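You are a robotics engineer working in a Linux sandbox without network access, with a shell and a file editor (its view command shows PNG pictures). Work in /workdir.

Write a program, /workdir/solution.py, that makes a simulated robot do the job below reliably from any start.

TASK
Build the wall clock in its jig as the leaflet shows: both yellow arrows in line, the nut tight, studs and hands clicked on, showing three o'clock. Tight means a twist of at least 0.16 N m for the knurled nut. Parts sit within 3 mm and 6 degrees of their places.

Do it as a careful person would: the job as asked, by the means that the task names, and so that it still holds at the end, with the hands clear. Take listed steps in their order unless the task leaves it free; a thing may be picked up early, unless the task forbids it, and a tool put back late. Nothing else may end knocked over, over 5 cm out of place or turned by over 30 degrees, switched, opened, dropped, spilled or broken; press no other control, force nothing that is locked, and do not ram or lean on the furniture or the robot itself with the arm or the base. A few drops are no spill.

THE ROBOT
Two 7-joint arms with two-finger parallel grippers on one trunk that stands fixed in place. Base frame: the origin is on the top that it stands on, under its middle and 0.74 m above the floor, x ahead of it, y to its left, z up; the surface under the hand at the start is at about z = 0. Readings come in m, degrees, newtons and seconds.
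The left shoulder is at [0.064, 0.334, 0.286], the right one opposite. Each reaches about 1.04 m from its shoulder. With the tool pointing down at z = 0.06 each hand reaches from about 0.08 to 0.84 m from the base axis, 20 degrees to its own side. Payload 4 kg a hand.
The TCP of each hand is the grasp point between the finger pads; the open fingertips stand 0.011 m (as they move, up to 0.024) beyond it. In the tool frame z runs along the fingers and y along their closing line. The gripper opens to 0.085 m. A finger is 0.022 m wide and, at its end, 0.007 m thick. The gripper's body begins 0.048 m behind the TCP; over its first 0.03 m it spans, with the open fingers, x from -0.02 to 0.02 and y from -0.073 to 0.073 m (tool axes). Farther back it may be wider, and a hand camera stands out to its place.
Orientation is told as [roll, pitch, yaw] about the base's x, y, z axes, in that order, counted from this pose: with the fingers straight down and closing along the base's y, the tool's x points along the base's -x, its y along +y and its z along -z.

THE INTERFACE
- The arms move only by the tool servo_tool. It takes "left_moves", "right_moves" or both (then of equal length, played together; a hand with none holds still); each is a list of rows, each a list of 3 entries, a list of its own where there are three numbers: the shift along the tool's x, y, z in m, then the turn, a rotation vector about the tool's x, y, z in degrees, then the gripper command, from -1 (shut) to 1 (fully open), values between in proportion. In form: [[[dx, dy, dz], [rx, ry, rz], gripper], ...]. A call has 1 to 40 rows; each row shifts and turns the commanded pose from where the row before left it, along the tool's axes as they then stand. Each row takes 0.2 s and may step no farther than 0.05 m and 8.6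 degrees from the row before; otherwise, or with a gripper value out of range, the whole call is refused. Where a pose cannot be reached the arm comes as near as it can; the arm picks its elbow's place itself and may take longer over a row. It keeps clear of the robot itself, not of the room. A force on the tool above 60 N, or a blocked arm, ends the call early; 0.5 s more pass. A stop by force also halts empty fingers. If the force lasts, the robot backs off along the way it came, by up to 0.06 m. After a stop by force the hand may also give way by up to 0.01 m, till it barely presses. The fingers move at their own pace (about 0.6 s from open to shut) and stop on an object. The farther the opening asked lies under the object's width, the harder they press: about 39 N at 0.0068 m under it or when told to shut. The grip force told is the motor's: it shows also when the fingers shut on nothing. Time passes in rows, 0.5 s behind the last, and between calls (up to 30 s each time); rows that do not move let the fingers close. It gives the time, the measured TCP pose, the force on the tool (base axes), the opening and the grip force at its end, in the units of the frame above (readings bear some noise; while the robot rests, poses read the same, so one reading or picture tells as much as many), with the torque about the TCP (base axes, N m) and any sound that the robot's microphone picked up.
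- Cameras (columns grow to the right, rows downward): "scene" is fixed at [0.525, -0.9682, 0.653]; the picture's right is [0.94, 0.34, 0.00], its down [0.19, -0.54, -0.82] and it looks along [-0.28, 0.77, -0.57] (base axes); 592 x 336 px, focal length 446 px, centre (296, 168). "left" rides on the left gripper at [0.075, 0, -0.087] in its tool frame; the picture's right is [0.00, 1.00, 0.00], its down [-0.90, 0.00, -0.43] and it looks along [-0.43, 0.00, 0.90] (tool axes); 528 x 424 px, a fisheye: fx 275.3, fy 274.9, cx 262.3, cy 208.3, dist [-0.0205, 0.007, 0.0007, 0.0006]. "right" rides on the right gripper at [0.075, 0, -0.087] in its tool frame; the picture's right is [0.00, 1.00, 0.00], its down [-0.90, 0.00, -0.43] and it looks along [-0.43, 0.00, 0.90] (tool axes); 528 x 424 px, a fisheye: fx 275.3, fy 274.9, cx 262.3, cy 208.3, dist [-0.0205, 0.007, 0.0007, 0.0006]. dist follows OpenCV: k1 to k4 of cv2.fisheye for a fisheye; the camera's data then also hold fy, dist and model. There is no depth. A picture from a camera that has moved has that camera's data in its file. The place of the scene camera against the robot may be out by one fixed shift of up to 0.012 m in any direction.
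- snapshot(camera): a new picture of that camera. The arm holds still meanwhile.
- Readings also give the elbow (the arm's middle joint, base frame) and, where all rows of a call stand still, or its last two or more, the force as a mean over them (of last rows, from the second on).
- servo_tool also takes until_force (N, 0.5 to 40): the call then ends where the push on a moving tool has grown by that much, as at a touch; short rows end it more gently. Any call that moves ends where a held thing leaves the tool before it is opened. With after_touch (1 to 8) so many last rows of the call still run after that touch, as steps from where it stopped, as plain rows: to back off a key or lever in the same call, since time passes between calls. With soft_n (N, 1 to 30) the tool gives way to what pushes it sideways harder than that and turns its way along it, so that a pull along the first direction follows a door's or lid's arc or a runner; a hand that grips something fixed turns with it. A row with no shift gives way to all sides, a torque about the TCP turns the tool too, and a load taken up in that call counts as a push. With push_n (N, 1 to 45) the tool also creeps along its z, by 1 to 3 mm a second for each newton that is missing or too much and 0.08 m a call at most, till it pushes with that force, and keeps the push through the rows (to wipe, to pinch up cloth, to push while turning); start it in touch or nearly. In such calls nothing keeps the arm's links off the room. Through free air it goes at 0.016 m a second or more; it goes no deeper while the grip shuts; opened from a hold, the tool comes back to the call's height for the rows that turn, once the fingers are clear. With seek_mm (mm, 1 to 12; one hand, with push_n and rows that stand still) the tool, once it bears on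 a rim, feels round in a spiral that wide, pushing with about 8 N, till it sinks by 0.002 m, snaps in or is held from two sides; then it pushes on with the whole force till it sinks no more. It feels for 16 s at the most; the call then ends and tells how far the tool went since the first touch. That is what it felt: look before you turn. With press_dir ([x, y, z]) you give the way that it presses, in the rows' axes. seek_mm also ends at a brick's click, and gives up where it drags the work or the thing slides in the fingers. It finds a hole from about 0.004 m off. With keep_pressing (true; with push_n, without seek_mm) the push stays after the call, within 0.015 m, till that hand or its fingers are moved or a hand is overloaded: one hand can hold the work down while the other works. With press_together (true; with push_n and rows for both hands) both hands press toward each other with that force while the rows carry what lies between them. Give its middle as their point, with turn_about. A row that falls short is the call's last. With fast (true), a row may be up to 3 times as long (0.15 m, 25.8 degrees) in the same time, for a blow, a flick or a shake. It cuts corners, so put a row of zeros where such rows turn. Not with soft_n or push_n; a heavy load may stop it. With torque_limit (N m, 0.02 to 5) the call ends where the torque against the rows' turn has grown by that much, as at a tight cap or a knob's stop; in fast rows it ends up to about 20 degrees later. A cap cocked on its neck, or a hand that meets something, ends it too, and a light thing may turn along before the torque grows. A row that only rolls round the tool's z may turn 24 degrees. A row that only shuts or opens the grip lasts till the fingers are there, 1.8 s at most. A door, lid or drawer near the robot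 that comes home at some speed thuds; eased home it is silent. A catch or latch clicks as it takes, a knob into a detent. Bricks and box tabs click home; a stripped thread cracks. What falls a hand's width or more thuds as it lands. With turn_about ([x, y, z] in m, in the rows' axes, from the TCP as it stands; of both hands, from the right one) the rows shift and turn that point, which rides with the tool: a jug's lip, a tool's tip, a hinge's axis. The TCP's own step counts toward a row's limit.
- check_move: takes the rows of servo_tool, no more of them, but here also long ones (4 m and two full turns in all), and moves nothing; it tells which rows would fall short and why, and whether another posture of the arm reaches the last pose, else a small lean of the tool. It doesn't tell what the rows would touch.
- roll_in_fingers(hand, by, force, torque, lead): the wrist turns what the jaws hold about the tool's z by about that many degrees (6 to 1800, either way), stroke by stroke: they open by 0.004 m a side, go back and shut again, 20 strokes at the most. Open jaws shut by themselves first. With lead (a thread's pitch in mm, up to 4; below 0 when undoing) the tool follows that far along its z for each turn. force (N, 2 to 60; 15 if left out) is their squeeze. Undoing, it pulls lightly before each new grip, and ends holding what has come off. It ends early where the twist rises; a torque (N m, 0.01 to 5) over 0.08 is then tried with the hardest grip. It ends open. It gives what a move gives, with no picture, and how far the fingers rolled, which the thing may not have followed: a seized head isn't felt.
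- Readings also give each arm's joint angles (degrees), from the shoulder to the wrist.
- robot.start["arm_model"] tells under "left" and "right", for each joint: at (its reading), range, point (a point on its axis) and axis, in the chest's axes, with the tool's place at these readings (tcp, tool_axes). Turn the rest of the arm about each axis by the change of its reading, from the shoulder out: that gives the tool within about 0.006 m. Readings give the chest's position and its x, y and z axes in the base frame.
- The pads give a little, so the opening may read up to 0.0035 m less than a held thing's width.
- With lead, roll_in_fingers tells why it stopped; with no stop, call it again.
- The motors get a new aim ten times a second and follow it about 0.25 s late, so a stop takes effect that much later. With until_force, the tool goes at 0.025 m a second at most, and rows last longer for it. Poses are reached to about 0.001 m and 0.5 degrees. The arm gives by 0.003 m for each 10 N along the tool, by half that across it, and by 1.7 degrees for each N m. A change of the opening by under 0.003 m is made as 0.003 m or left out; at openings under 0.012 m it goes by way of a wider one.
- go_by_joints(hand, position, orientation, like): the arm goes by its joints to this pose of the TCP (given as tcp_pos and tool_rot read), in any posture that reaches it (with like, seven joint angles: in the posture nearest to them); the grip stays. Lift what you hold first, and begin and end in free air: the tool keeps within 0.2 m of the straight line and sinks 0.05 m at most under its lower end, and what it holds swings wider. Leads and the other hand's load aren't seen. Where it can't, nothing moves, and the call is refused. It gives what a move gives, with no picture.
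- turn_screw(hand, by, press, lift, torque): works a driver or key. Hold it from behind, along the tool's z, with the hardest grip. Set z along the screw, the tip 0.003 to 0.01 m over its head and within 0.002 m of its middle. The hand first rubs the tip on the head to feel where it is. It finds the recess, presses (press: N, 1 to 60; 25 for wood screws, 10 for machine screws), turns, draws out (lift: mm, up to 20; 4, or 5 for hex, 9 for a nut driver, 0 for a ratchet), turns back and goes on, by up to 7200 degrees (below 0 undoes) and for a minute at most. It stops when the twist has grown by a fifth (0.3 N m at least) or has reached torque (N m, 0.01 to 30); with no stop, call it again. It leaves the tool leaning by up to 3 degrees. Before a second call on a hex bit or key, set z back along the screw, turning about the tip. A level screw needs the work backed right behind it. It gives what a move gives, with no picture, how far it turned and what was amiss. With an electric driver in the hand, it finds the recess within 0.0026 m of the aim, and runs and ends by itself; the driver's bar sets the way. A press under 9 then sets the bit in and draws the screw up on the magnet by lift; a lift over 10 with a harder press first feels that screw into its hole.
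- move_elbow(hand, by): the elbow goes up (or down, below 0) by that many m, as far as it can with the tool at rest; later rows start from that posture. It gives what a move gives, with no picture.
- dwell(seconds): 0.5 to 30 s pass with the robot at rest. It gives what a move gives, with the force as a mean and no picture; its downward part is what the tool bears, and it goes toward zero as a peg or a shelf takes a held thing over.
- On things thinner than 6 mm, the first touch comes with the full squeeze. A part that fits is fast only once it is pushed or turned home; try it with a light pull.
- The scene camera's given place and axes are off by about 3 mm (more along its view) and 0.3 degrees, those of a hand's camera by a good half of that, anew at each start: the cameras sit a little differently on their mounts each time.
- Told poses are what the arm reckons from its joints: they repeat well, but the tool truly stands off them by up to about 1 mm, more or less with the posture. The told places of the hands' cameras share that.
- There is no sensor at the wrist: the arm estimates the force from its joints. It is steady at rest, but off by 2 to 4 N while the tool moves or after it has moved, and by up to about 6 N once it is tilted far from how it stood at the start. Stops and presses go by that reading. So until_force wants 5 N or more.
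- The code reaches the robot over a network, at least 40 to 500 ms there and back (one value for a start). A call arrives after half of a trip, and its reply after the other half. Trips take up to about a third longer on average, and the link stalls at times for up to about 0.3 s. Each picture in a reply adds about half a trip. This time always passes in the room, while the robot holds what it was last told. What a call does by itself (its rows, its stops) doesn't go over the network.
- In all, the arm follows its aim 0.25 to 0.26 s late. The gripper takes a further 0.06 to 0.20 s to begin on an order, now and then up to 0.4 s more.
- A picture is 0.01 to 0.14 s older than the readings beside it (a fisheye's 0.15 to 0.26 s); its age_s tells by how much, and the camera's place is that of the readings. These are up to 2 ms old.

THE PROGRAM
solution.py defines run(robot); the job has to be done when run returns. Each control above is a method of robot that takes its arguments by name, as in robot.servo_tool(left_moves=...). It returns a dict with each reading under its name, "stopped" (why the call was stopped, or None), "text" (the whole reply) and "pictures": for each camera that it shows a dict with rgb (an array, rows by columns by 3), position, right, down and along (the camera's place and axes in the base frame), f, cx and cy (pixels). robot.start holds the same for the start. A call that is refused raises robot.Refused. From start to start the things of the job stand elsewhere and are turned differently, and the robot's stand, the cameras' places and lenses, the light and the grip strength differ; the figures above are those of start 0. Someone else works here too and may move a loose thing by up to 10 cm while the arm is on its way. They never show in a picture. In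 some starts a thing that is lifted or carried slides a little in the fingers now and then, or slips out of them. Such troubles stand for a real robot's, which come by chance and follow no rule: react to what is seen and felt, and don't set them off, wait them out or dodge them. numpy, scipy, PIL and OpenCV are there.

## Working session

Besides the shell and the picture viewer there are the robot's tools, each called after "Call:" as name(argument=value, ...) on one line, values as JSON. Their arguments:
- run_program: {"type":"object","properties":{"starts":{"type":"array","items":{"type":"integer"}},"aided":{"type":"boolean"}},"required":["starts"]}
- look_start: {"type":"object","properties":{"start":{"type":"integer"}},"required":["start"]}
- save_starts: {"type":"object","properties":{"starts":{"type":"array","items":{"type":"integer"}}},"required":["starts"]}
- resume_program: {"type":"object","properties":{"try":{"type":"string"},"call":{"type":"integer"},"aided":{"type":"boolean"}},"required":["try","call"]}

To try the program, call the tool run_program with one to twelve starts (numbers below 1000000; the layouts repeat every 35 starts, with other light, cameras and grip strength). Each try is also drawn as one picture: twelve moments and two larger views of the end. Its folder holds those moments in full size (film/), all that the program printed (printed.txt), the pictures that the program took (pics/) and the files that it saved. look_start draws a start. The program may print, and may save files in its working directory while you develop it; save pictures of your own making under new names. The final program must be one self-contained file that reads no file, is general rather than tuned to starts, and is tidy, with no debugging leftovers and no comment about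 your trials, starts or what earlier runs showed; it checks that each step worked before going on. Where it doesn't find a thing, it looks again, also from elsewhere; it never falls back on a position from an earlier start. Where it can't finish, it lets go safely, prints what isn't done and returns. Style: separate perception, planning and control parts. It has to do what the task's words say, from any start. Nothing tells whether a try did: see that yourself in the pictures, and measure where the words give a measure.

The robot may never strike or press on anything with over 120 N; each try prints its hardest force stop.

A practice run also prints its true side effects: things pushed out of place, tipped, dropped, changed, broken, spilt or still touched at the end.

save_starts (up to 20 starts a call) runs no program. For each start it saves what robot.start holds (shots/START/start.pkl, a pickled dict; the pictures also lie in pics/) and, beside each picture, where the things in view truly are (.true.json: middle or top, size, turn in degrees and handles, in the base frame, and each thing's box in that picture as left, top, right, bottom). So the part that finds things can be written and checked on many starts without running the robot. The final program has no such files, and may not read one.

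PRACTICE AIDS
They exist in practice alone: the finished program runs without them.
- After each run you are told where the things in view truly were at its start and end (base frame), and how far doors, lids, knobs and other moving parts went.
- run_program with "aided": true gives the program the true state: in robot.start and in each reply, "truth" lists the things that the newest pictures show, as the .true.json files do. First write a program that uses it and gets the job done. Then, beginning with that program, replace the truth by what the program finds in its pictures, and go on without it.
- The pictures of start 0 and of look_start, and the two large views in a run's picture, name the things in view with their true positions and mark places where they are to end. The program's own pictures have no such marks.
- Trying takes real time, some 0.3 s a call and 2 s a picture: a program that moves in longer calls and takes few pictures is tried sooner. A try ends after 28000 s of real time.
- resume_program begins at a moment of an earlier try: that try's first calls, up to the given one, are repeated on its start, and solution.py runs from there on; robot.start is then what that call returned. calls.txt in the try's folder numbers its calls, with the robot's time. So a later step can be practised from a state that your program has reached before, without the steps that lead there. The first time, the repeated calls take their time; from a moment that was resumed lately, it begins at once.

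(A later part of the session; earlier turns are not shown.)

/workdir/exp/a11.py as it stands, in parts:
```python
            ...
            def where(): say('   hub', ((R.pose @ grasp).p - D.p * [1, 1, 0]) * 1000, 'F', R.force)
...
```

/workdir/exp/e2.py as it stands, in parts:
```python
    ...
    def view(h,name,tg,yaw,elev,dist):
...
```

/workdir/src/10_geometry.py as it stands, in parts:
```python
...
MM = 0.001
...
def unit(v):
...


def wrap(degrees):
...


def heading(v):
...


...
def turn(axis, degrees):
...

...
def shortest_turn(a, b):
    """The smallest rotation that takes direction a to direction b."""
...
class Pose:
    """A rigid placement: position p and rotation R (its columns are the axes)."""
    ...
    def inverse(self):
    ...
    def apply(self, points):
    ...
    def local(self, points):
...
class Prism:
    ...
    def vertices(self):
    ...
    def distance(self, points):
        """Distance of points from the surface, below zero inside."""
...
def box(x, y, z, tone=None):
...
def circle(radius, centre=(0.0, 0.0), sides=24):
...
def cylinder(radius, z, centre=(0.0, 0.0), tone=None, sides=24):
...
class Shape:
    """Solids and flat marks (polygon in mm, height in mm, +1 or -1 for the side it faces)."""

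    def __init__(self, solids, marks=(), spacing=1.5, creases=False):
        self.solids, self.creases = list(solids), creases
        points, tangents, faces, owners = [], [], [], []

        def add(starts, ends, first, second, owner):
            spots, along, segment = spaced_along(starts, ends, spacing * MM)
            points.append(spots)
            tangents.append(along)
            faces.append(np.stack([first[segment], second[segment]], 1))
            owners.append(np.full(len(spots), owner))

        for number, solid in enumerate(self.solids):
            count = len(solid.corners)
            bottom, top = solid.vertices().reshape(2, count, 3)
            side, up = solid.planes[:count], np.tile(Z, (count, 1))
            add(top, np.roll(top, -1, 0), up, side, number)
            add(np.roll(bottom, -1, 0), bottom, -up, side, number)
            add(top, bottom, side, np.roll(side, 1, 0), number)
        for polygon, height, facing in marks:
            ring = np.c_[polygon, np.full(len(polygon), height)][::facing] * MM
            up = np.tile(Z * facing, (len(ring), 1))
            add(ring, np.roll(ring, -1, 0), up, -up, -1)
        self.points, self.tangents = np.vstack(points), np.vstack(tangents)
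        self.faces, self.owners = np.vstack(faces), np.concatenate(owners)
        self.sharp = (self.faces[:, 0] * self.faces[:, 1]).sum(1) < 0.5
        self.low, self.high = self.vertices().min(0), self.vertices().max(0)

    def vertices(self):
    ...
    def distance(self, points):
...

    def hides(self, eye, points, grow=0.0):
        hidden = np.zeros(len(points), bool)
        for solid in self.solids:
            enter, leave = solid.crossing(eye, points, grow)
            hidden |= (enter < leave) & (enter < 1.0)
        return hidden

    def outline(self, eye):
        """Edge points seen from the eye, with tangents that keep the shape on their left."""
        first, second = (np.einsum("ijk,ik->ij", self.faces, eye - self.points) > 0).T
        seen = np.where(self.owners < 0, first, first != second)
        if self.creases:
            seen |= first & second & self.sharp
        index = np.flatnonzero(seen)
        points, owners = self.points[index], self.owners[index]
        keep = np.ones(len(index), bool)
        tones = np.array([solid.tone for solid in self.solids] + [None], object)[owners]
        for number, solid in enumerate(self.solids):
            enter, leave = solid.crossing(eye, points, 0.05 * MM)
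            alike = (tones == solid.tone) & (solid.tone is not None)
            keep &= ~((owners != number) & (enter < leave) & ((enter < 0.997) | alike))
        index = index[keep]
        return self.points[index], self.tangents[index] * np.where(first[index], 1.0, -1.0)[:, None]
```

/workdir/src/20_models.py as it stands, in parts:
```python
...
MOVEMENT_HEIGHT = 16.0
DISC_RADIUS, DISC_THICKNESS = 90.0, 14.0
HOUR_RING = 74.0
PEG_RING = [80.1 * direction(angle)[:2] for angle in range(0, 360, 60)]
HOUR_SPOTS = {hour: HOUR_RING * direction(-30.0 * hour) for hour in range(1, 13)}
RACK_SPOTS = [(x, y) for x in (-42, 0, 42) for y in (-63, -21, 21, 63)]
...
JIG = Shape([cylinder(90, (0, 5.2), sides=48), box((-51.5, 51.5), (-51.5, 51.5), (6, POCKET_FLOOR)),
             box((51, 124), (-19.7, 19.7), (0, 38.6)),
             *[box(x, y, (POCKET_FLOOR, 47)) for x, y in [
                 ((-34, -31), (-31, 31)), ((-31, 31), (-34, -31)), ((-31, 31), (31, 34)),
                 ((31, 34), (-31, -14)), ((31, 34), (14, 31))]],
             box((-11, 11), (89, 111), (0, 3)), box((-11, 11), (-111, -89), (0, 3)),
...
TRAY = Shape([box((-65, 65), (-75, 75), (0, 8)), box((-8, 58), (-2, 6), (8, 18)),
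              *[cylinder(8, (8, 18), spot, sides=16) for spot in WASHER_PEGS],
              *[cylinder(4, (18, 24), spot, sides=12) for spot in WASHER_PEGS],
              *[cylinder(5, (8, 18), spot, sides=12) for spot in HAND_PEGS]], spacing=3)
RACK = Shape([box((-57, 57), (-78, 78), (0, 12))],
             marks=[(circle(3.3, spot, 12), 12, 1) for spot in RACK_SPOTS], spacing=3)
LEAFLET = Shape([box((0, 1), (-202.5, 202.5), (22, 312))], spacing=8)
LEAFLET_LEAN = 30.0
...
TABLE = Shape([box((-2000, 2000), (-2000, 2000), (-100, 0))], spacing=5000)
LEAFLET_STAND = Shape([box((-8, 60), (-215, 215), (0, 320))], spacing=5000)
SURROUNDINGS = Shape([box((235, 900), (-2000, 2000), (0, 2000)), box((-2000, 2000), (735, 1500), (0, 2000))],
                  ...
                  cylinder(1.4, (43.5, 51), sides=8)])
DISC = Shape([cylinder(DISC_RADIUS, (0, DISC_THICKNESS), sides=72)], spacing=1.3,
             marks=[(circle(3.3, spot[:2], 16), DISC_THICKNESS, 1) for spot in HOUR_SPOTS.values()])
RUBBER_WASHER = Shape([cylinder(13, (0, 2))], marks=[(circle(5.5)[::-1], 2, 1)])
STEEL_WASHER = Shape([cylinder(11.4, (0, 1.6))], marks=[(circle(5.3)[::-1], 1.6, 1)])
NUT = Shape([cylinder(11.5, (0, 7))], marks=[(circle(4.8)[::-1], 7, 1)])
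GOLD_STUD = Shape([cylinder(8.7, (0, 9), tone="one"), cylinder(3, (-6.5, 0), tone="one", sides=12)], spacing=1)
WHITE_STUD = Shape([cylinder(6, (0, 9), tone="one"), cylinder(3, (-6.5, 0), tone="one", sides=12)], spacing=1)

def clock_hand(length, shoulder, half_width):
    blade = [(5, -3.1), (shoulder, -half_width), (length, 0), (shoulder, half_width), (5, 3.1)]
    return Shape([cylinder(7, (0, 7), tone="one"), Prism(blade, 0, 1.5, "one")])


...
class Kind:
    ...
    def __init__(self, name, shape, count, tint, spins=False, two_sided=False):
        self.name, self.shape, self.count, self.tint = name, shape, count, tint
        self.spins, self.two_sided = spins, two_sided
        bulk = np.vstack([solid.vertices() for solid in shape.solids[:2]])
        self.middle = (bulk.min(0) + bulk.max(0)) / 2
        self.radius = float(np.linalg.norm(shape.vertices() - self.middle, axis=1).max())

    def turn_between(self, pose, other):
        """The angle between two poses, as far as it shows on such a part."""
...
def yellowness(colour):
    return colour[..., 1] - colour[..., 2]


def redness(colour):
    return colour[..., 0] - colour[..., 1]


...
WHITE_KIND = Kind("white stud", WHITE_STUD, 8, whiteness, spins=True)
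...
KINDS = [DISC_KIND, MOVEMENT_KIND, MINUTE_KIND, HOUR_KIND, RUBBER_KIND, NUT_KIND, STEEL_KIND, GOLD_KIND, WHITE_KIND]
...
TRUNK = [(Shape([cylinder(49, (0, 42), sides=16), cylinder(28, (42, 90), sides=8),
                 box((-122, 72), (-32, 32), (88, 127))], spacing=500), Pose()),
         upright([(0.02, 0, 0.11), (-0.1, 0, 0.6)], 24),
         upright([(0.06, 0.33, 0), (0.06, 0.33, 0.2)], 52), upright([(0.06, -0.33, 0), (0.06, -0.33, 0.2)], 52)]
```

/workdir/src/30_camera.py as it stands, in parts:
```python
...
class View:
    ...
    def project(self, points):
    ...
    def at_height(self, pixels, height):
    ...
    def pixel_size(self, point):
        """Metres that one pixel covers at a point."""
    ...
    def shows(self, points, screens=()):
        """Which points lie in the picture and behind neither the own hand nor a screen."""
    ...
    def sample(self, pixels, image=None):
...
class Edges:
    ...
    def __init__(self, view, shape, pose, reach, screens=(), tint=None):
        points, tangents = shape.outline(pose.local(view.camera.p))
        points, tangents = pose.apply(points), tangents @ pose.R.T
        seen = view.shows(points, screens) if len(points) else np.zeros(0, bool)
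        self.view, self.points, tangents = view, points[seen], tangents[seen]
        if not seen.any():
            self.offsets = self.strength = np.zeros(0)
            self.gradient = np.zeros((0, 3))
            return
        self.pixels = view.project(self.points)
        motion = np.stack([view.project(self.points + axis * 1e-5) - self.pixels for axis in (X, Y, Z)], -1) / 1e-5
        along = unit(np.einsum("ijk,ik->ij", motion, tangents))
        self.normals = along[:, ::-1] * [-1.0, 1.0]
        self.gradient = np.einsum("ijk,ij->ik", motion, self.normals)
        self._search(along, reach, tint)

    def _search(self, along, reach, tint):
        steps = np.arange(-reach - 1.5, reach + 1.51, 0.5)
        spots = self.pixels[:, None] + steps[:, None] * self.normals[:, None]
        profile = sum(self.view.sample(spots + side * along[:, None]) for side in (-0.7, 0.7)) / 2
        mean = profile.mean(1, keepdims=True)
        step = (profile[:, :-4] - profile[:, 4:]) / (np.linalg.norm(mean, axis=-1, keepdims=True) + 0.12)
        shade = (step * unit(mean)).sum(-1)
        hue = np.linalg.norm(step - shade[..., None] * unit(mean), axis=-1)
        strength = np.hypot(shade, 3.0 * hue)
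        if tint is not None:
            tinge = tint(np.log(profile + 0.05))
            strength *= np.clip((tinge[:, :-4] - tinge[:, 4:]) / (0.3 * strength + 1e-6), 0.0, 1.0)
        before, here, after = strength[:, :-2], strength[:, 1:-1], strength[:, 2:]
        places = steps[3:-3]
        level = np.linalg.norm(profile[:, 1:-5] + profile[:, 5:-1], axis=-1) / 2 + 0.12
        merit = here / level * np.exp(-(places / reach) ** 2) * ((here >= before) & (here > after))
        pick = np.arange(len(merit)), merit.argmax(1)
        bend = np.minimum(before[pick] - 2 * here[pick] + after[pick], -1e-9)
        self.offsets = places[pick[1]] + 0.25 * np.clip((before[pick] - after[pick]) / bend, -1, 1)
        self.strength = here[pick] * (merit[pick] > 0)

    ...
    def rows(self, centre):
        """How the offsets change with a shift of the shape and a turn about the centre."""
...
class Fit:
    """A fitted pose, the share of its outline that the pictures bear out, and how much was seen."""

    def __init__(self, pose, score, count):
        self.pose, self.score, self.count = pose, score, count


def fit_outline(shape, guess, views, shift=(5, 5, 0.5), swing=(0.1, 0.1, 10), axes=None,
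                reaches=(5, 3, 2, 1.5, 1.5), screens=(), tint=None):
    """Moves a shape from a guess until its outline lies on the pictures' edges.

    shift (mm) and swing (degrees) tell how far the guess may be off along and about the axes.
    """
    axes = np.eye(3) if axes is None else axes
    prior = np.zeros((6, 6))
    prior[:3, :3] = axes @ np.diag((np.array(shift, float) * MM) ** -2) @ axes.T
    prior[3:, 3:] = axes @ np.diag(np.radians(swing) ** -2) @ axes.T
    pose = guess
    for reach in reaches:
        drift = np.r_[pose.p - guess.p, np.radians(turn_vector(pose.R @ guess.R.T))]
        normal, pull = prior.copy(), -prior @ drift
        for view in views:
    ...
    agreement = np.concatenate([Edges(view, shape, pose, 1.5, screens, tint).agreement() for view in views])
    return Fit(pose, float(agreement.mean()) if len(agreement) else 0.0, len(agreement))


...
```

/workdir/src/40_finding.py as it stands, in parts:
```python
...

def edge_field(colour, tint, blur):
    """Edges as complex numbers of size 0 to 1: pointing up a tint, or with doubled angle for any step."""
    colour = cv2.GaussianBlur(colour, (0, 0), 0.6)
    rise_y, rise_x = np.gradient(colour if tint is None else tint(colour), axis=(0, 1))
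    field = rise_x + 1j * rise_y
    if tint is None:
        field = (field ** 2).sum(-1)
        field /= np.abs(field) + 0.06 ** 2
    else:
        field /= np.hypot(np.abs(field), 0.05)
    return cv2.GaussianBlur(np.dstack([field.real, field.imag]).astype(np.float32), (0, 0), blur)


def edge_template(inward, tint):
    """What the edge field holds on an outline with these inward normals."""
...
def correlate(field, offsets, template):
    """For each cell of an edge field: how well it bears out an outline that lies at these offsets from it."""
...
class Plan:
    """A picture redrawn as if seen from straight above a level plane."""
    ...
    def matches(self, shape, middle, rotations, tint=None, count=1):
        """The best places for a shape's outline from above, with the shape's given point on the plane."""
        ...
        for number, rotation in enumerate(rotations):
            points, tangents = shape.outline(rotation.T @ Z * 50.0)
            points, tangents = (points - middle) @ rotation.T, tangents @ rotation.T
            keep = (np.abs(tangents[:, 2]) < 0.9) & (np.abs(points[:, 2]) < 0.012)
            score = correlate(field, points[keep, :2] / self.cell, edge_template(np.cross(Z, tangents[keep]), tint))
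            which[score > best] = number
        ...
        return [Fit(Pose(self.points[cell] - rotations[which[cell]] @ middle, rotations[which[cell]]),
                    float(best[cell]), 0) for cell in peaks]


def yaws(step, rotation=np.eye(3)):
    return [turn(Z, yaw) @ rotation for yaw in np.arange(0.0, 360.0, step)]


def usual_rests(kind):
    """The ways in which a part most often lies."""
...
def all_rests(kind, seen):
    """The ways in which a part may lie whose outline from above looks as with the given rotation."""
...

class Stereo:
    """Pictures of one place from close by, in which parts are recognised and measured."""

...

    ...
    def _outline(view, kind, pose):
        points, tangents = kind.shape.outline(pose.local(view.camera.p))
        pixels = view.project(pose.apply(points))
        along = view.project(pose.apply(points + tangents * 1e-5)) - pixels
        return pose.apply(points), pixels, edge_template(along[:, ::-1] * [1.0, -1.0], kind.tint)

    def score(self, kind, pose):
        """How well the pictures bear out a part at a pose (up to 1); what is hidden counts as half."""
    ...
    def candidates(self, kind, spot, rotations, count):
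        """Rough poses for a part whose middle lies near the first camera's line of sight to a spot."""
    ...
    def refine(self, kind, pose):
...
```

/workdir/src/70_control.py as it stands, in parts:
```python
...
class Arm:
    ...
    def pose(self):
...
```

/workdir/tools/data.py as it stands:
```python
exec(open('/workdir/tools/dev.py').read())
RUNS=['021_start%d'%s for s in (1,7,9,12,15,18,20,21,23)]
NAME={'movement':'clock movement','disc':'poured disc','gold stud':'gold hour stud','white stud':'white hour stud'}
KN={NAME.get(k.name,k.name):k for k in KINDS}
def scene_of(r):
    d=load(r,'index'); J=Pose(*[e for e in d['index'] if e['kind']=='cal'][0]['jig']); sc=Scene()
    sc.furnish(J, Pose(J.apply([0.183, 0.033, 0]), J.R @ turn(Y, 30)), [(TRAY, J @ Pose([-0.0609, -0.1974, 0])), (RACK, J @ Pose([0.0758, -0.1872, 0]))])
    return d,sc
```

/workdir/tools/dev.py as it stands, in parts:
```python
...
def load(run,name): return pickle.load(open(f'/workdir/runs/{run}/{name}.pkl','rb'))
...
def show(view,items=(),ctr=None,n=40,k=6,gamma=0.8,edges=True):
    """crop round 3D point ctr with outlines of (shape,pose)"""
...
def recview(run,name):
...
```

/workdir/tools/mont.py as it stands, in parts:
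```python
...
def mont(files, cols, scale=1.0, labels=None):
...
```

View /workdir/v/a.png

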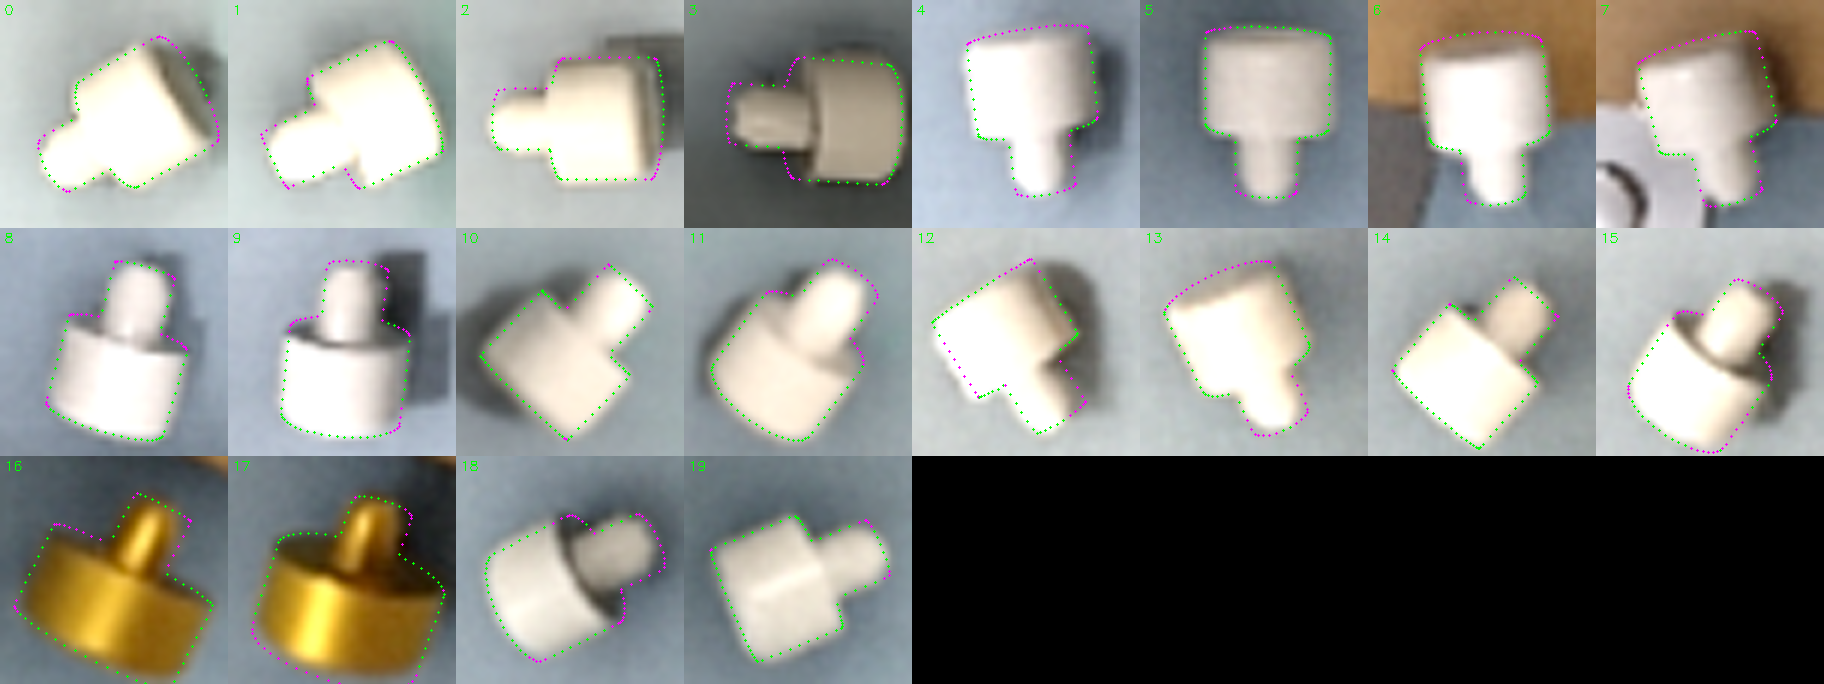

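```bash
cd /workdir; python3 - <<'E'
p='/workdir/src/10_geometry.py'; s=open(p).read()
s=s.replace('''    def outline(self, eye):
        """Edge points seen from the eye, with tangents that keep the shape on their left."""
        first, second = (np.einsum("ijk,ik->ij", self.faces, eye - self.points) > 0).T
        seen = np.where(self.owners < 0, first, first != second)
        if self.creases:
            seen |= first & second & self.sharp
''','''    def outline(self, pose, eye):
        """Edge points seen from the eye, with tangents that keep the shape or its better lit face on the left."""
        eye = pose.local(eye)
        first, second = (np.einsum("ijk,ik->ij", self.faces, eye - self.points) > 0).T
        seen = np.where(self.owners < 0, first, first != second)
        if self.creases:
            light = self.faces @ pose.R[2]
            crease = first & second & (np.abs(light[:, 0] - light[:, 1]) > 0.4) & (self.owners == 0)
            seen, first = seen | crease, np.where(crease, light[:, 0] > light[:, 1], first)
''')
s=s.replace("        return self.points[index], self.tangents[index] * np.where(first[index], 1.0, -1.0)[:, None]",
"        return pose.apply(self.points[index]), self.tangents[index] @ pose.R.T * np.where(first[index], 1, -1)[:, None]")
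s=s.replace("        self.sharp = (self.faces[:, 0] * self.faces[:, 1]).sum(1) < 0.5\n","")
open(p,'w').write(s)
p='/workdir/src/30_camera.py'; s=open(p).read()
s=s.replace('''        points, tangents = shape.outline(pose.local(view.camera.p))
        points, tangents = pose.apply(points), tangents @ pose.R.T
''','''        points, tangents = shape.outline(pose, view.camera.p)
''')
open(p,'w').write(s)
p='/workdir/src/20_models.py'; s=open(p).read()
a=s.index('GOLD_STUD ='); b=s.index('\n\ndef clock_hand')
s=s[:a]+'''PIN = [cylinder(2.9, (-5, 0), tone="one", sides=12), cylinder(1.9, (-6.5, -5), tone="one", sides=8)]
GOLD_STUD = Shape([cylinder(8.8, (0, 9), tone="one"), *PIN], spacing=1)
WHITE_STUD = Shape([cylinder(5.9, (0, 9), tone="one"), *PIN], spacing=1, creases=True)
'''+s[b:]
s=s.replace('''        bulk = np.vstack([solid.vertices() for solid in shape.solids[:2]])
        self.middle = (bulk.min(0) + bulk.max(0)) / 2
''','''        self.middle = (shape.low + np.minimum(shape.high, [1.0, 1.0, MOVEMENT_HEIGHT * MM])) / 2
''')
open(p,'w').write(s)
p='/workdir/src/40_finding.py'; s=open(p).read()
s=s.replace('''            points, tangents = shape.outline(rotation.T @ Z * 50.0)
            points, tangents = (points - middle) @ rotation.T, tangents @ rotation.T
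''','''            points, tangents = shape.outline(Pose(-rotation @ middle, rotation), Z * 50.0)
''')
s=s.replace('''        points, tangents = kind.shape.outline(pose.local(view.camera.p))
        pixels = view.project(pose.apply(points))
        along = view.project(pose.apply(points + tangents * 1e-5)) - pixels
        return pose.apply(points), pixels, edge_template(along[:, ::-1] * [1.0, -1.0], kind.tint)
''','''        points, tangents = kind.shape.outline(pose, view.camera.p)
        pixels = view.project(points)
        along = view.project(points + tangents * 1e-5) - pixels
        return points, pixels, edge_template(along[:, ::-1] * [1.0, -1.0], kind.tint)
''')
a=s.index('    colour = cv2.GaussianBlur(colour'); b=s.index('    return cv2.GaussianBlur(np.dstack')
s=s[:a]+'''    rise_y, rise_x = np.gradient(colour if tint is None else tint(colour), axis=(0, 1))
    field = rise_x + 1j * rise_y
    if tint is None:
        field = (field ** 2).sum(-1)
        field /= np.sqrt(np.abs(field)) + 1e-9
    size = np.abs(field).astype(np.float32)
    field /= np.sqrt(size ** 2 + (PAR['rel'] * cv2.dilate(size, np.ones((PAR['win'], PAR['win']), np.uint8))) ** 2 + PAR['eps'] ** 2)
'''+s[b:]
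s=s.replace("def edge_field","PAR = dict(rel=0.4, win=7, eps=0.04)\ndef edge_field")
open(p,'w').write(s)
E
cat > /tmp/t4.py <<'E'
exec(open('/workdir/tools/data.py').read())
def gap(sc,k,pose):
    pts=pose.apply(k.shape.points)
    return min([pts[:,2].min()]+[s.distance(p.local(pts)).min() for s,p in sc.fixtures])
cases=[]
for r in RUNS:
    d,sc=scene_of(r)
    for e in d['index']:
        if e['kind']=='close' and e['thing']['name']=='white hour stud': cases.append((r,sc,e['thing'],[recview(r,n) for n in e['views']]))
k=WHITE_KIND
for rel,creases in ((0,False),(0.4,False),(0.4,True),(0.8,True)):
    PAR['rel']=rel; WHITE_STUD.creases=creases; rows=[]
    for r,sc,th,vs in cases:
        c=np.array(th['centre']); S=Stereo(vs,[]); res=[]
        for p in S.candidates(k,c,all_rests(k,None),6):
            p=S.refine(k,p); n=np.mean([len(k.shape.outline(p,v.camera.p)[0]) for v in vs]); s=S.score(k,p)
            ok=abs(p.tilt-th['tilt'])<25 and np.linalg.norm(p.apply(k.middle)-c)<0.003 and (not 60<th['tilt']<120 or abs(wrap(2*(heading(p.axis)-th['yaw']-90)))<40)
            res.append((ok,s,(s-0.25)*n,abs(gap(sc,k,p))>0.0025,p))
        T=[x for x in res if x[0]]; F=[x for x in res if not x[0] and not x[3]]
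        if not T: rows.append((0,-1,-9,99,99)); continue
        b=max(T,key=lambda x:x[2])
        rows.append((b[1],b[1]-max([x[1] for x in F]+[0]),b[2]-max([x[2] for x in F]+[0]),b[4].tilt-th['tilt'],wrap(2*(heading(b[4].axis)-th['yaw']-90))/2 if th['tilt']==90 else 0))
    a=np.array(rows); print(rel,creases,len(a),'score',np.percentile(a[:,0],[0,10,50]).round(2),'margin',np.percentile(a[:,1],[0,5,10,50]).round(2),'gain',np.percentile(a[:,2],[0,5,10,50]).round(1),'tilt',np.percentile(abs(a[:,3]),[50,90]).round(1),'yaw',np.percentile(abs(a[:,4]),[50,90]).round(1), 'missed',[(cases[i][0][9:],cases[i][2]['tilt']) for i in np.flatnonzero(a[:,2]<0)])
E
python3 /tmp/t4.py
```

```text
0 False 54 score [0. 0. 0.] margin [-1. -1. -1. -1.] gain [-9. -9. -9. -9.] tilt [99. 99.] yaw [99. 99.] missed [('1', 90), ('1', 90), ('1', 90), ('1', 107), ('1', 90), ('1', 90), ('7', 90), ('7', 90), ('7', 90), ('7', 90), ('7', 90), ('9', 90), ('9', 90), ('9', 90), ('9', 90), ('9', 90), ('9', 90), ('12', 90), ('12', 180), ('12', 90), ('12', 90), ('12', 90), ('12', 90), ('15', 90), ('15', 90), ('15', 90), ('15', 90), ('15', 90), ('15', 90), ('18', 90), ('18', 90), ('18', 90), ('18', 90), ('18', 90), ('18', 90), ('20', 90), ('20', 90), ('20', 90), ('20', 90), ('20', 90), ('20', 90), ('21', 90), ('21', 90), ('21', 90), ('21', 90), ('21', 90), ('21', 90), ('23', 90), ('23', 90), ('23', 180), ('23', 90), ('23', 90), ('23', 90)]
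0.4 False 54 score [0. 0. 0.] margin [-1. -1. -1. -1.] gain [-9. -9. -9. -9.] tilt [99. 99.] yaw [99. 99.] missed [('1', 90), ('1', 90), ('1', 90), ('1', 107), ('1', 90), ('1', 90), ('7', 90), ('7', 90), ('7', 90), ('7', 90), ('7', 90), ('9', 90), ('9', 90), ('9', 90), ('9', 90), ('9', 90), ('9', 90), ('12', 90), ('12', 180), ('12', 90), ('12', 90), ('12', 90), ('12', 90), ('15', 90), ('15', 90), ('15', 90), ('15', 90), ('15', 90), ('15', 90), ('18', 90), ('18', 90), ('18', 90), ('18', 90), ('18', 90), ('18', 90), ('20', 90), ('20', 90), ('20', 90), ('20', 90), ('20', 90), ('20', 90), ('21', 90), ('21', 90), ('21', 90), ('21', 90), ('21', 90), ('21', 90), ('23', 90), ('23', 90), ('23', 180), ('23', 90), ('23', 90), ('23', 90)]
0.4 True 54 score [0. 0. 0.] margin [-1. -1. -1. -1.] gain [-9. -9. -9. -9.] tilt [99. 99.] yaw [99. 99.] missed [('1', 90), ('1', 90), ('1', 90), ('1', 107), ('1', 90), ('1', 90), ('7', 90), ('7', 90), ('7', 90), ('7', 90), ('7', 90), ('9', 90), ('9', 90), ('9', 90), ('9', 90), ('9', 90), ('9', 90), ('12', 90), ('12', 90), ('12', 90), ('12', 90), ('12', 90), ('15', 90), ('15', 90), ('15', 90), ('15', 90), ('15', 90), ('15', 90), ('18', 90), ('18', 90), ('18', 90), ('18', 90), ('18', 90), ('18', 90), ('20', 90), ('20', 90), ('20', 90), ('20', 90), ('20', 90), ('20', 90), ('21', 90), ('21', 90), ('21', 90), ('21', 90), ('21', 90), ('21', 90), ('23', 90), ('23', 90), ('23', 90), ('23', 90), ('23', 90)]
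0.8 True 54 score [0. 0. 0.] margin [-1. -1. -1. -1.] gain [-9. -9. -9. -9.] tilt [99. 99.] yaw [99. 99.] missed [('1', 90), ('1', 90), ('1', 90), ('1', 107), ('1', 90), ('1', 90), ('7', 90), ('7', 90), ('7', 90), ('7', 90), ('7', 90), ('9', 90), ('9', 90), ('9', 90), ('9', 90), ('9', 90), ('9', 90), ('12', 90), ('12', 90), ('12', 90), ('12', 90), ('12', 90), ('15', 90), ('15', 90), ('15', 90), ('15', 90), ('15', 90), ('15', 90), ('18', 90), ('18', 90), ('18', 90), ('18', 90), ('18', 90), ('18', 90), ('20', 90), ('20', 90), ('20', 90), ('20', 90), ('20', 90), ('20', 90), ('21', 90), ('21', 90), ('21', 90), ('21', 90), ('21', 90), ('21', 90), ('23', 90), ('23', 90), ('23', 90), ('23', 90), ('23', 90)]
```

```bash
cd /workdir; sed -i "s/-th\['yaw'\]-90/-th['yaw']/g; s/np.flatnonzero(a\[:,2\]<0)\]/np.flatnonzero(a[:,2]<0)][:8]/" /tmp/t4.py; python3 /tmp/t4.py
```

```text
0 False 54 score [0.   0.51 0.69] margin [-1.   -1.   -0.04  0.06] gain [-9.  -9.   0.8 10.2] tilt [ 5.1 19.5] yaw [1.1 5.5] missed [('1', 107), ('7', 90), ('12', 180), ('15', 90), ('18', 90), ('23', 180)]
0.4 False 54 score [0.   0.13 0.57] margin [-1.   -1.   -0.71  0.05] gain [-9.  -9.  -6.5  8.2] tilt [ 4.6 74.4] yaw [ 1.  70.6] missed [('1', 107), ('7', 90), ('12', 180), ('15', 90), ('23', 90), ('23', 180), ('23', 90)]
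0.4 True 54 score [0.   0.48 0.59] margin [-1.   -0.39 -0.03  0.05] gain [-9.  -6.   0.4  8.5] tilt [ 3.2 13.8] yaw [1. 4.] missed [('1', 90), ('1', 107), ('7', 90), ('18', 90), ('20', 90)]
0.8 True 54 score [0.   0.37 0.45] margin [-1.   -0.02 -0.01  0.05] gain [-9.  -0.2  1.1  6.2] tilt [ 3.2 13.8] yaw [1.  2.3] missed [('1', 107), ('7', 90), ('18', 90)]
```

```bash
cd /workdir; python3 - <<'E'
p='/workdir/src/40_finding.py'; s=open(p).read()
a=s.index('class Stereo:')
s=s[:a]+'''def is_level(rotation):
    """Whether a part stands, lies on its side or is upside down, rather than leaning."""
    return np.abs(rotation[2]).max() > 0.9999 or abs(rotation[2, 2]) < 0.01


class CloseLook:
    """Pictures of one place from close by, in which parts are recognised and measured."""

    def __init__(self, views, supports):
        self.views, self.supports = views, supports
        self.field = functools.lru_cache(maxsize=None)(
            lambda view, tint, blur: edge_field(np.log(view.rgb + 0.05), tint, blur))

    @staticmethod
    def _outline(view, kind, pose):
        points, tangents = kind.shape.outline(pose, view.camera.p)
        pixels = view.project(points)
        along = view.project(points + tangents * 1e-5) - pixels
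        return points, pixels, edge_template(along[:, ::-1] * [1.0, -1.0], kind.tint)

    def judge(self, kind, pose):
        """How well the pictures bear out a part at a pose (up to 1), and the length of its outline in sight."""
        agreement = []
        for view in self.views:
            points, pixels, template = self._outline(view, kind, pose)
            shown = view.shows(points + unit(view.camera.p - points) * 2 * MM, self.supports)
            agreement.append((view.sample(pixels, self.field(view, kind.tint, 0.6)) * template).sum(1)[shown])
        agreement = np.concatenate(agreement)
        length = len(agreement) * kind.shape.spacing / len(self.views)
        return Fit(pose, float(agreement.mean()) if length > 15 else 0.0, length)

    def _candidates(self, kind, spot, rotations):
        """Rough poses, the best first, for a part whose middle lies near the first line of sight to a spot."""
        sight = shortest_turn(Z, self.views[0].camera.p - spot)
        across = np.arange(-1.0, 1.01, 0.125) * max(0.008, 0.3 * kind.radius)
        places = spot + np.stack(np.meshgrid(across, across, np.arange(-16, 17, 2) * MM), -1).reshape(-1, 3) @ sight.T
        scores = np.zeros((len(rotations), len(places)), np.float32)
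        for view in self.views:
            centre, shifts = view.project(spot), view.project(places)
            half = int(np.abs(shifts - centre).max() + 1.2 * kind.radius / view.pixel_size(spot)) + 3
            ticks = np.arange(-half, half + 1)
            window = view.sample(np.stack(np.meshgrid(ticks, ticks), -1) + centre, self.field(view, kind.tint, 1.0))
            cells = tuple(np.round(shifts - centre + half).astype(int).T[::-1])
            for row, rotation in zip(scores, rotations):
                _, pixels, template = self._outline(view, kind, Pose(spot - rotation @ kind.middle, rotation))
                row += correlate(window, pixels - centre, template)[cells] * np.sqrt(len(pixels))
        return [Pose(places[scores[i].argmax()] - rotations[i] @ kind.middle, rotations[i])
                for i in np.argsort(-scores.max(1))]

    def refine(self, kind, pose):
        tip = 0.1 if is_level(pose.R) else 8.0
        return fit_outline(kind.shape, pose, self.views, (2, 2, 3), (tip, tip, 12), reaches=(3, 2.5, 2, 1.5, 1.5),
                           screens=self.supports, tint=kind.tint).pose

    def merit(self, kind, fit):
        """How much of the pictures a fit explains, less if the part would lean, hover or be sunk."""
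        points = fit.pose.apply(kind.shape.points)
        gaps = np.min([points[:, 2]] + [shape.distance(pose.local(points)) for shape, pose in self.supports], 0)
        sunk = np.any([shape.in_hole(pose.local(points)) for shape, pose in self.supports], 0)
        rests = abs(gaps[~sunk].min(initial=1.0)) < 2.6 * MM
        return fit.score ** 2 * fit.length * (1.0 if is_level(fit.pose.R) else 0.88) * (1.0 if rests else 0.6)

    def recognise(self, kind, rough):
        """The pose of a part that best explains the pictures near a rough one."""
        poses = self._candidates(kind, rough.apply(kind.middle), all_rests(kind, rough.R))
        chosen = []
        for group in ([pose for pose in poses if is_level(pose.R)], [pose for pose in poses if not is_level(pose.R)]):
            distinct = []
            for pose in group:
                if len(distinct) < 4 and all(kind.turn_between(pose, other) > 25 for other in distinct):
                    distinct.append(pose)
            chosen += distinct
        return max((self.judge(kind, self.refine(kind, pose)) for pose in chosen), key=lambda fit: self.merit(kind, fit))
'''
s=s.replace("PAR = dict(rel=0.4, win=7, eps=0.04)\n","").replace("""    field /= np.sqrt(size ** 2 + (PAR['rel'] * cv2.dilate(size, np.ones((PAR['win'], PAR['win']), np.uint8))) ** 2 + PAR['eps'] ** 2)
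""","""    field /= np.sqrt(size ** 2 + (0.7 * cv2.dilate(size, np.ones((7, 7), np.uint8))) ** 2 + 0.04 ** 2) / 1.22
""")
s=s.replace("float(best[cell]), 0)","float(best[cell]))")
open(p,'w').write(s)
p='/workdir/src/30_camera.py'; s=open(p).read()
s=s.replace('''    """A fitted pose, the share of its outline that the pictures bear out, and how much was seen."""

    def __init__(self, pose, score, count):
        self.pose, self.score, self.count = pose, score, count''','''    """A fitted pose, the share of its outline that the pictures bear out, and the length seen (mm)."""

    def __init__(self, pose, score, length=0.0):
        self.pose, self.score, self.length = pose, score, length''')
s=s.replace("if len(agreement) else 0.0, len(agreement))","if len(agreement) else 0.0, len(agreement) * shape.spacing)")
open(p,'w').write(s)
p='/workdir/src/10_geometry.py'; s=open(p).read()
s=s.replace('''    def __init__(self, solids, marks=(), spacing=1.5, creases=False):
        self.solids, self.creases = list(solids), creases
''','''    def __init__(self, solids, marks=(), holes=(), spacing=1.5, creases=False):
        self.solids, self.holes = list(solids), np.reshape(holes, (-1, 2)) * MM
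        self.spacing, self.creases = spacing, creases
        marks = [*marks, *[(circle(3.3, hole, 16)[::-1], solids[0].high / MM, 1) for hole in holes]]
''')
s=s.replace('''    def hides(self''','''    def in_hole(self, points):
        return (np.linalg.norm(points[:, None, :2] - self.holes, axis=2) < 5 * MM).any(1) & (points[:, 2] > 0)

    def hides(self''')
s=s.replace('''    """Solids and flat marks (polygon in mm, height in mm, +1 or -1 for the side it faces)."""''','''    """Solids with flat marks (polygon in mm, height in mm, +1 or -1 for the side it faces) and holes for studs."""''')
open(p,'w').write(s)
p='/workdir/src/20_models.py'; s=open(p).read()
s=s.replace('''RACK = Shape([box((-57, 57), (-78, 78), (0, 12))],
             marks=[(circle(3.3, spot, 12), 12, 1) for spot in RACK_SPOTS], spacing=3)''','''RACK = Shape([box((-57, 57), (-78, 78), (0, 12))], holes=RACK_SPOTS, spacing=3)''')
s=s.replace('''DISC = Shape([cylinder(DISC_RADIUS, (0, DISC_THICKNESS), sides=72)], spacing=1.3,
             marks=[(circle(3.3, spot[:2], 16), DISC_THICKNESS, 1) for spot in HOUR_SPOTS.values()])''','''DISC = Shape([cylinder(DISC_RADIUS, (0, DISC_THICKNESS), sides=72)], holes=[spot[:2] for spot in HOUR_SPOTS.values()],
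             spacing=1.3)''')
s=s.replace("return colour[..., 1] - colour[..., 2]","return 0.4 * (colour[..., 1] - colour[..., 2])").replace("return colour[..., 0] - colour[..., 1]","return 0.4 * (colour[..., 0] - colour[..., 1])")
s=s.replace("NUT = Shape([cylinder(11.5, (0, 7))], marks=[(circle(4.8)[::-1], 7, 1)])","NUT = Shape([cylinder(11.7, (0, 7))], marks=[(circle(4.8)[::-1], 7, 1)])")
open(p,'w').write(s)
p='/workdir/src/30_camera.py'; s=open(p).read()
s=s.replace("(0.3 * strength + 1e-6)","(0.15 * strength + 1e-6)")
open(p,'w').write(s)
E
cat > /tmp/t5.py <<'E'
exec(open('/workdir/tools/data.py').read())
out=[]
for r in RUNS[int(sys.argv[1])::2]:
    d,sc=scene_of(r)
    for e in d['index']:
        if e['kind']!='close' or e['thing']['name']=='poured disc': continue
        th=e['thing']; K=KN[th['name']]; vs=[recview(r,n) for n in e['views']]; c=np.array(th['centre'])
        spot=c*[1,1,0]+Z*0.012; P=Plan(vs[0],spot,0.06,sc.room[1:]); S=CloseLook(vs,sc.fixtures); res={}
        for k in KINDS[1:]:
            ms=[m for m in P.matches(k.shape,k.middle,usual_rests(k),k.tint,6) if np.linalg.norm((m.pose.apply(k.middle)-spot)[:2])<max(0.01,.6*K.radius)]
            if ms and (ms[0].score>0.3 or k is K):
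                f=S.recognise(k,ms[0].pose); res[k.name]=(ms[0].score,f.score,S.merit(k,f),f.pose.p,f.pose.R)
        out.append((r,th,K.name,res,e['views']))
pickle.dump(out,open('/tmp/t5_%s.pkl'%sys.argv[1],'wb'))
E
cat > /tmp/t6.py <<'E'
exec(open('/workdir/tools/data.py').read())
out=pickle.load(open('/tmp/t5_0.pkl','rb'))+pickle.load(open('/tmp/t5_1.pkl','rb'))
for k in KINDS[1:]:
    rows=[];bad=[];riv={}
    for r,th,name,res,_ in out:
        if name!=k.name: continue
        if name not in res: bad.append((r[9:],'none')); continue
        ps,s,m,p,R=res[name]; P=Pose(p,R); err=np.linalg.norm(P.apply((k.shape.low+k.shape.high)/2)-th['centre'])*1000; dt=abs(P.tilt-th['tilt'])
        rows.append((ps,s,m,err,dt))
        if dt>9 or err>2.8: bad.append((r[9:],th['tilt'],int(P.tilt),round(float(err),1),round(s,2)))
        for n,x in res.items():
            if n!=name: riv.setdefault(n[:6],[]).append((x[2]/m,x[1]))
    a=np.array(rows); print(k.name,len(a),'plan',np.percentile(a[:,0],[0,50]).round(2),'score',np.percentile(a[:,1],[0,10,50]).round(2),'err',np.percentile(a[:,3],[50,100]).round(1),'bad',bad,'rivals',{n:np.max(x,0).round(2).tolist() for n,x in riv.items()})
E
export OMP_NUM_THREADS=1 OPENBLAS_NUM_THREADS=1; time (python3 /tmp/t5.py 0 & python3 /tmp/t5.py 1; wait); python3 /tmp/t6.py
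```

```text
movement 9 plan [0.55 0.59] score [0.53 0.58 0.6 ] err [1.1 2.5] bad [] rivals {'gold s': [0.04, 0.33], 'white ': [0.12, 0.42], 'minute': [0.08, 0.32]}
minute hand 9 plan [0.41 0.55] score [0.69 0.75 0.8 ] err [1.  2.9] bad [('9', 0, 0, 2.9, 0.82), ('20', 90, 77, 0.6, 0.77)] rivals {'hour h': [0.76, 0.71], 'white ': [0.14, 0.5], 'steel ': [0.06, 0.3], 'gold s': [0.03, 0.28], 'moveme': [0.1, 0.15]}
hour hand 9 plan [0.4  0.52] score [0.63 0.73 0.81] err [1.5 2.8] bad [] rivals {'minute': [0.45, 0.52], 'white ': [0.31, 0.58], 'moveme': [0.17, 0.18]}
rubber washer 9 plan [0.65 0.7 ] score [0.65 0.67 0.7 ] err [1.  1.5] bad [] rivals {'moveme': [0.45, 0.35], 'steel ': [0.54, 0.49], 'white ': [0.06, 0.16]}
knurled nut 9 plan [0.4  0.59] score [0.44 0.49 0.55] err [1.3 2.6] bad [('1', 0, 11, 1.6, 0.52), ('12', 0, 12, 1.3, 0.6)] rivals {'steel ': [1.69, 0.74], 'gold s': [0.23, 0.47], 'moveme': [0.1, 0.16]}
steel washer 9 plan [0.57 0.61] score [0.72 0.74 0.77] err [0.8 2.8] bad [] rivals {'white ': [0.13, 0.36], 'moveme': [0.09, 0.16]}
gold stud 30 plan [0.3  0.73] score [0.62 0.67 0.73] err [1.3 3.2] bad [('20', 0, 166, 3.2, 0.82), ('18', 45, 179, 2.4, 0.68)] rivals {'steel ': [0.74, 0.5], 'white ': [0.66, 0.54], 'knurle': [0.33, 0.33]}
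white stud 54 plan [0.43 0.57] score [0.44 0.52 0.6 ] err [1.1 3.9] bad [('23', 180, 165, 2.7, 0.71), ('23', 90, 99, 3.3, 0.62), ('12', 180, 167, 1.1, 0.69), ('18', 90, 100, 1.3, 0.55), ('18', 90, 90, 3.9, 0.54)] rivals {'steel ': [0.5, 0.52], 'gold s': [0.16, 0.3], 'hour h': [0.43, 0.4]}
real	2m45.937s
user	5m6.870s
sys	0m0.362s
```

```bash
cd /workdir; python3 - <<'E'
p='/workdir/src/20_models.py'; s=open(p).read()
s=s.replace("LEAFLET_STAND = Shape([box((-8, 60), (-215, 215), (0, 320))], spacing=5000)","LEAFLET_STAND = Shape([box((-3, 200), (-210, 210), (18, 320))], spacing=5000)")
s=s.replace("LEAFLET = Shape(","PEDESTAL = Shape([cylinder(60, (0, 50))], spacing=10)\nLEAFLET = Shape(")
s=s.replace("HOUR_RING = 74.0\n","HOUR_RING, ARROW_RING = 74.0, 55.0\n")
open(p,'w').write(s)
p='/workdir/src/40_finding.py'; s=open(p).read()
s=s.replace("np.arange(-16, 17, 2) * MM","np.arange(-16, 17) * MM")
s=s.replace('''def yaws(step''','''def find_fixture(view, shape, level, screens):
    """The best place for a jig, tray or rack in a picture from high up; level is the height of its top."""
    plan = Plan(view, view.at_height(view.centre - [0, 40], level), 0.42, screens)
    fits = [fit_outline(shape, match.pose, [view], (5, 5, 0.1), (0.1, 0.1, 4), screens=screens)
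            for match in plan.matches(shape, Z * level, yaws(5), count=4)]
    return max((fit for fit in fits if view.shows(fit.pose.apply(shape.points), screens).mean() > 0.8),
               key=lambda fit: fit.score, default=Fit(Pose(), 0.0))


def find_leaflet(view, jig):
    """The best place for the white sheet that leans back behind the jig."""
    guesses = [jig @ Pose([ahead, aside, 0.0], turn(Y, LEAFLET_LEAN))
               for ahead in np.arange(0.14, 0.32, 0.02) for aside in np.arange(-0.12, 0.13, 0.03)]
    fits = [fit_outline(LEAFLET, guess, [view], (15, 20, 0.1), (0.1, 0.1, 3), jig.R, (10, 6, 3, 2), tint=whiteness)
            for guess in guesses]
    return max(fits, key=lambda fit: fit.score * fit.length)


def yaws(step''')
open(p,'w').write(s)
E
cat > /tmp/t7.py <<'E'
exec(open('/workdir/tools/data.py').read())
ims=[]
for r in RUNS:
    d,sc=scene_of(r); v=recview(r,d['index'][0]['views'][0]); t=time.time(); J=sc.jig; scr=list(TRUNK); o=[]; it=[]
    for shape,level in ((JIG,.04),(RACK,.012),(TRAY,.008)):
        f=find_fixture(v,shape,level,scr); scr.append((shape,f.pose)); L=J.inverse()@f.pose; o.append('%.2f %s %d'%(f.score,(L.p[:2]*1000).round(),L.yaw)); it.append((shape,f.pose))
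        if shape is JIG: jf=f
    g=find_fixture(v,JIG,.04,scr); h=find_fixture(v,TRAY,.008,scr)
    f=find_leaflet(v,jf.pose); L=J.inverse()@f.pose
    print(r[9:],' | '.join(o),'| leaf %.2f %d'%(f.score,f.length),(L.p[:2]*1000).round(),round(L.yaw),'false %.2f %.2f'%(g.score,h.score),'%.1fs'%(time.time()-t))
    ims.append(show(v,it+[(LEAFLET,f.pose,whiteness)],k=2))
cv2.imwrite('v/a.png',mont([ims[0],ims[2]],2,.9))
E
python3 /tmp/t7.py
```

```text
1 0.75 [-1.  0.] 0 | 0.96 [  76. -187.] 0 | 0.54 [370. 135.] 179 | leaf 0.73 1016 [189.   9.] 0 false 0.29 0.46 8.8s
7 0.64 [-2. -0.] 0 | 0.59 [  96. -165.] 90 | 0.67 [ -61. -196.] 0 | leaf 0.98 856 [186.   7.] 0 false 0.27 0.47 8.2s
9 0.69 [-3.  0.] 0 | 0.85 [  74. -186.] 0 | 0.62 [ -62. -196.] 0 | leaf 0.98 600 [190.  -2.] 0 false 0.25 0.31 8.1s
12 0.66 [-1. -2.] 0 | 0.91 [  76. -192.] 0 | 0.66 [ -62. -202.] 0 | leaf 0.75 920 [191.  21.] -3 false 0.25 0.39 8.2s
15 0.59 [0. 0.] 0 | 0.57 [  98. -164.] 90 | 0.60 [ -59. -194.] 0 | leaf 0.99 848 [188.   7.] 0 false 0.24 0.34 8.2s
18 0.69 [-1.  2.] 0 | 0.90 [  76. -185.] 0 | 0.44 [371. 141.] -1 | leaf 0.78 1032 [185.  17.] -2 false 0.27 0.00 8.0s
20 0.76 [ 2. -2.] 0 | 0.96 [  80. -189.] 0 | 0.44 [324. 188.] -85 | leaf 0.77 1032 [202.  43.] 0 false 0.29 0.41 7.6s
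21 0.74 [2. 3.] 0 | 0.95 [  79. -184.] 0 | 0.62 [ -58. -194.] 0 | leaf 0.74 952 [194. -30.] 0 false 0.30 0.50 7.8s
23 0.66 [-1.  2.] 0 | 0.59 [  97. -163.] 90 | 0.66 [ -60. -194.] 0 | leaf 0.98 864 [179.   6.] -1 false 0.26 0.45 7.9s
```

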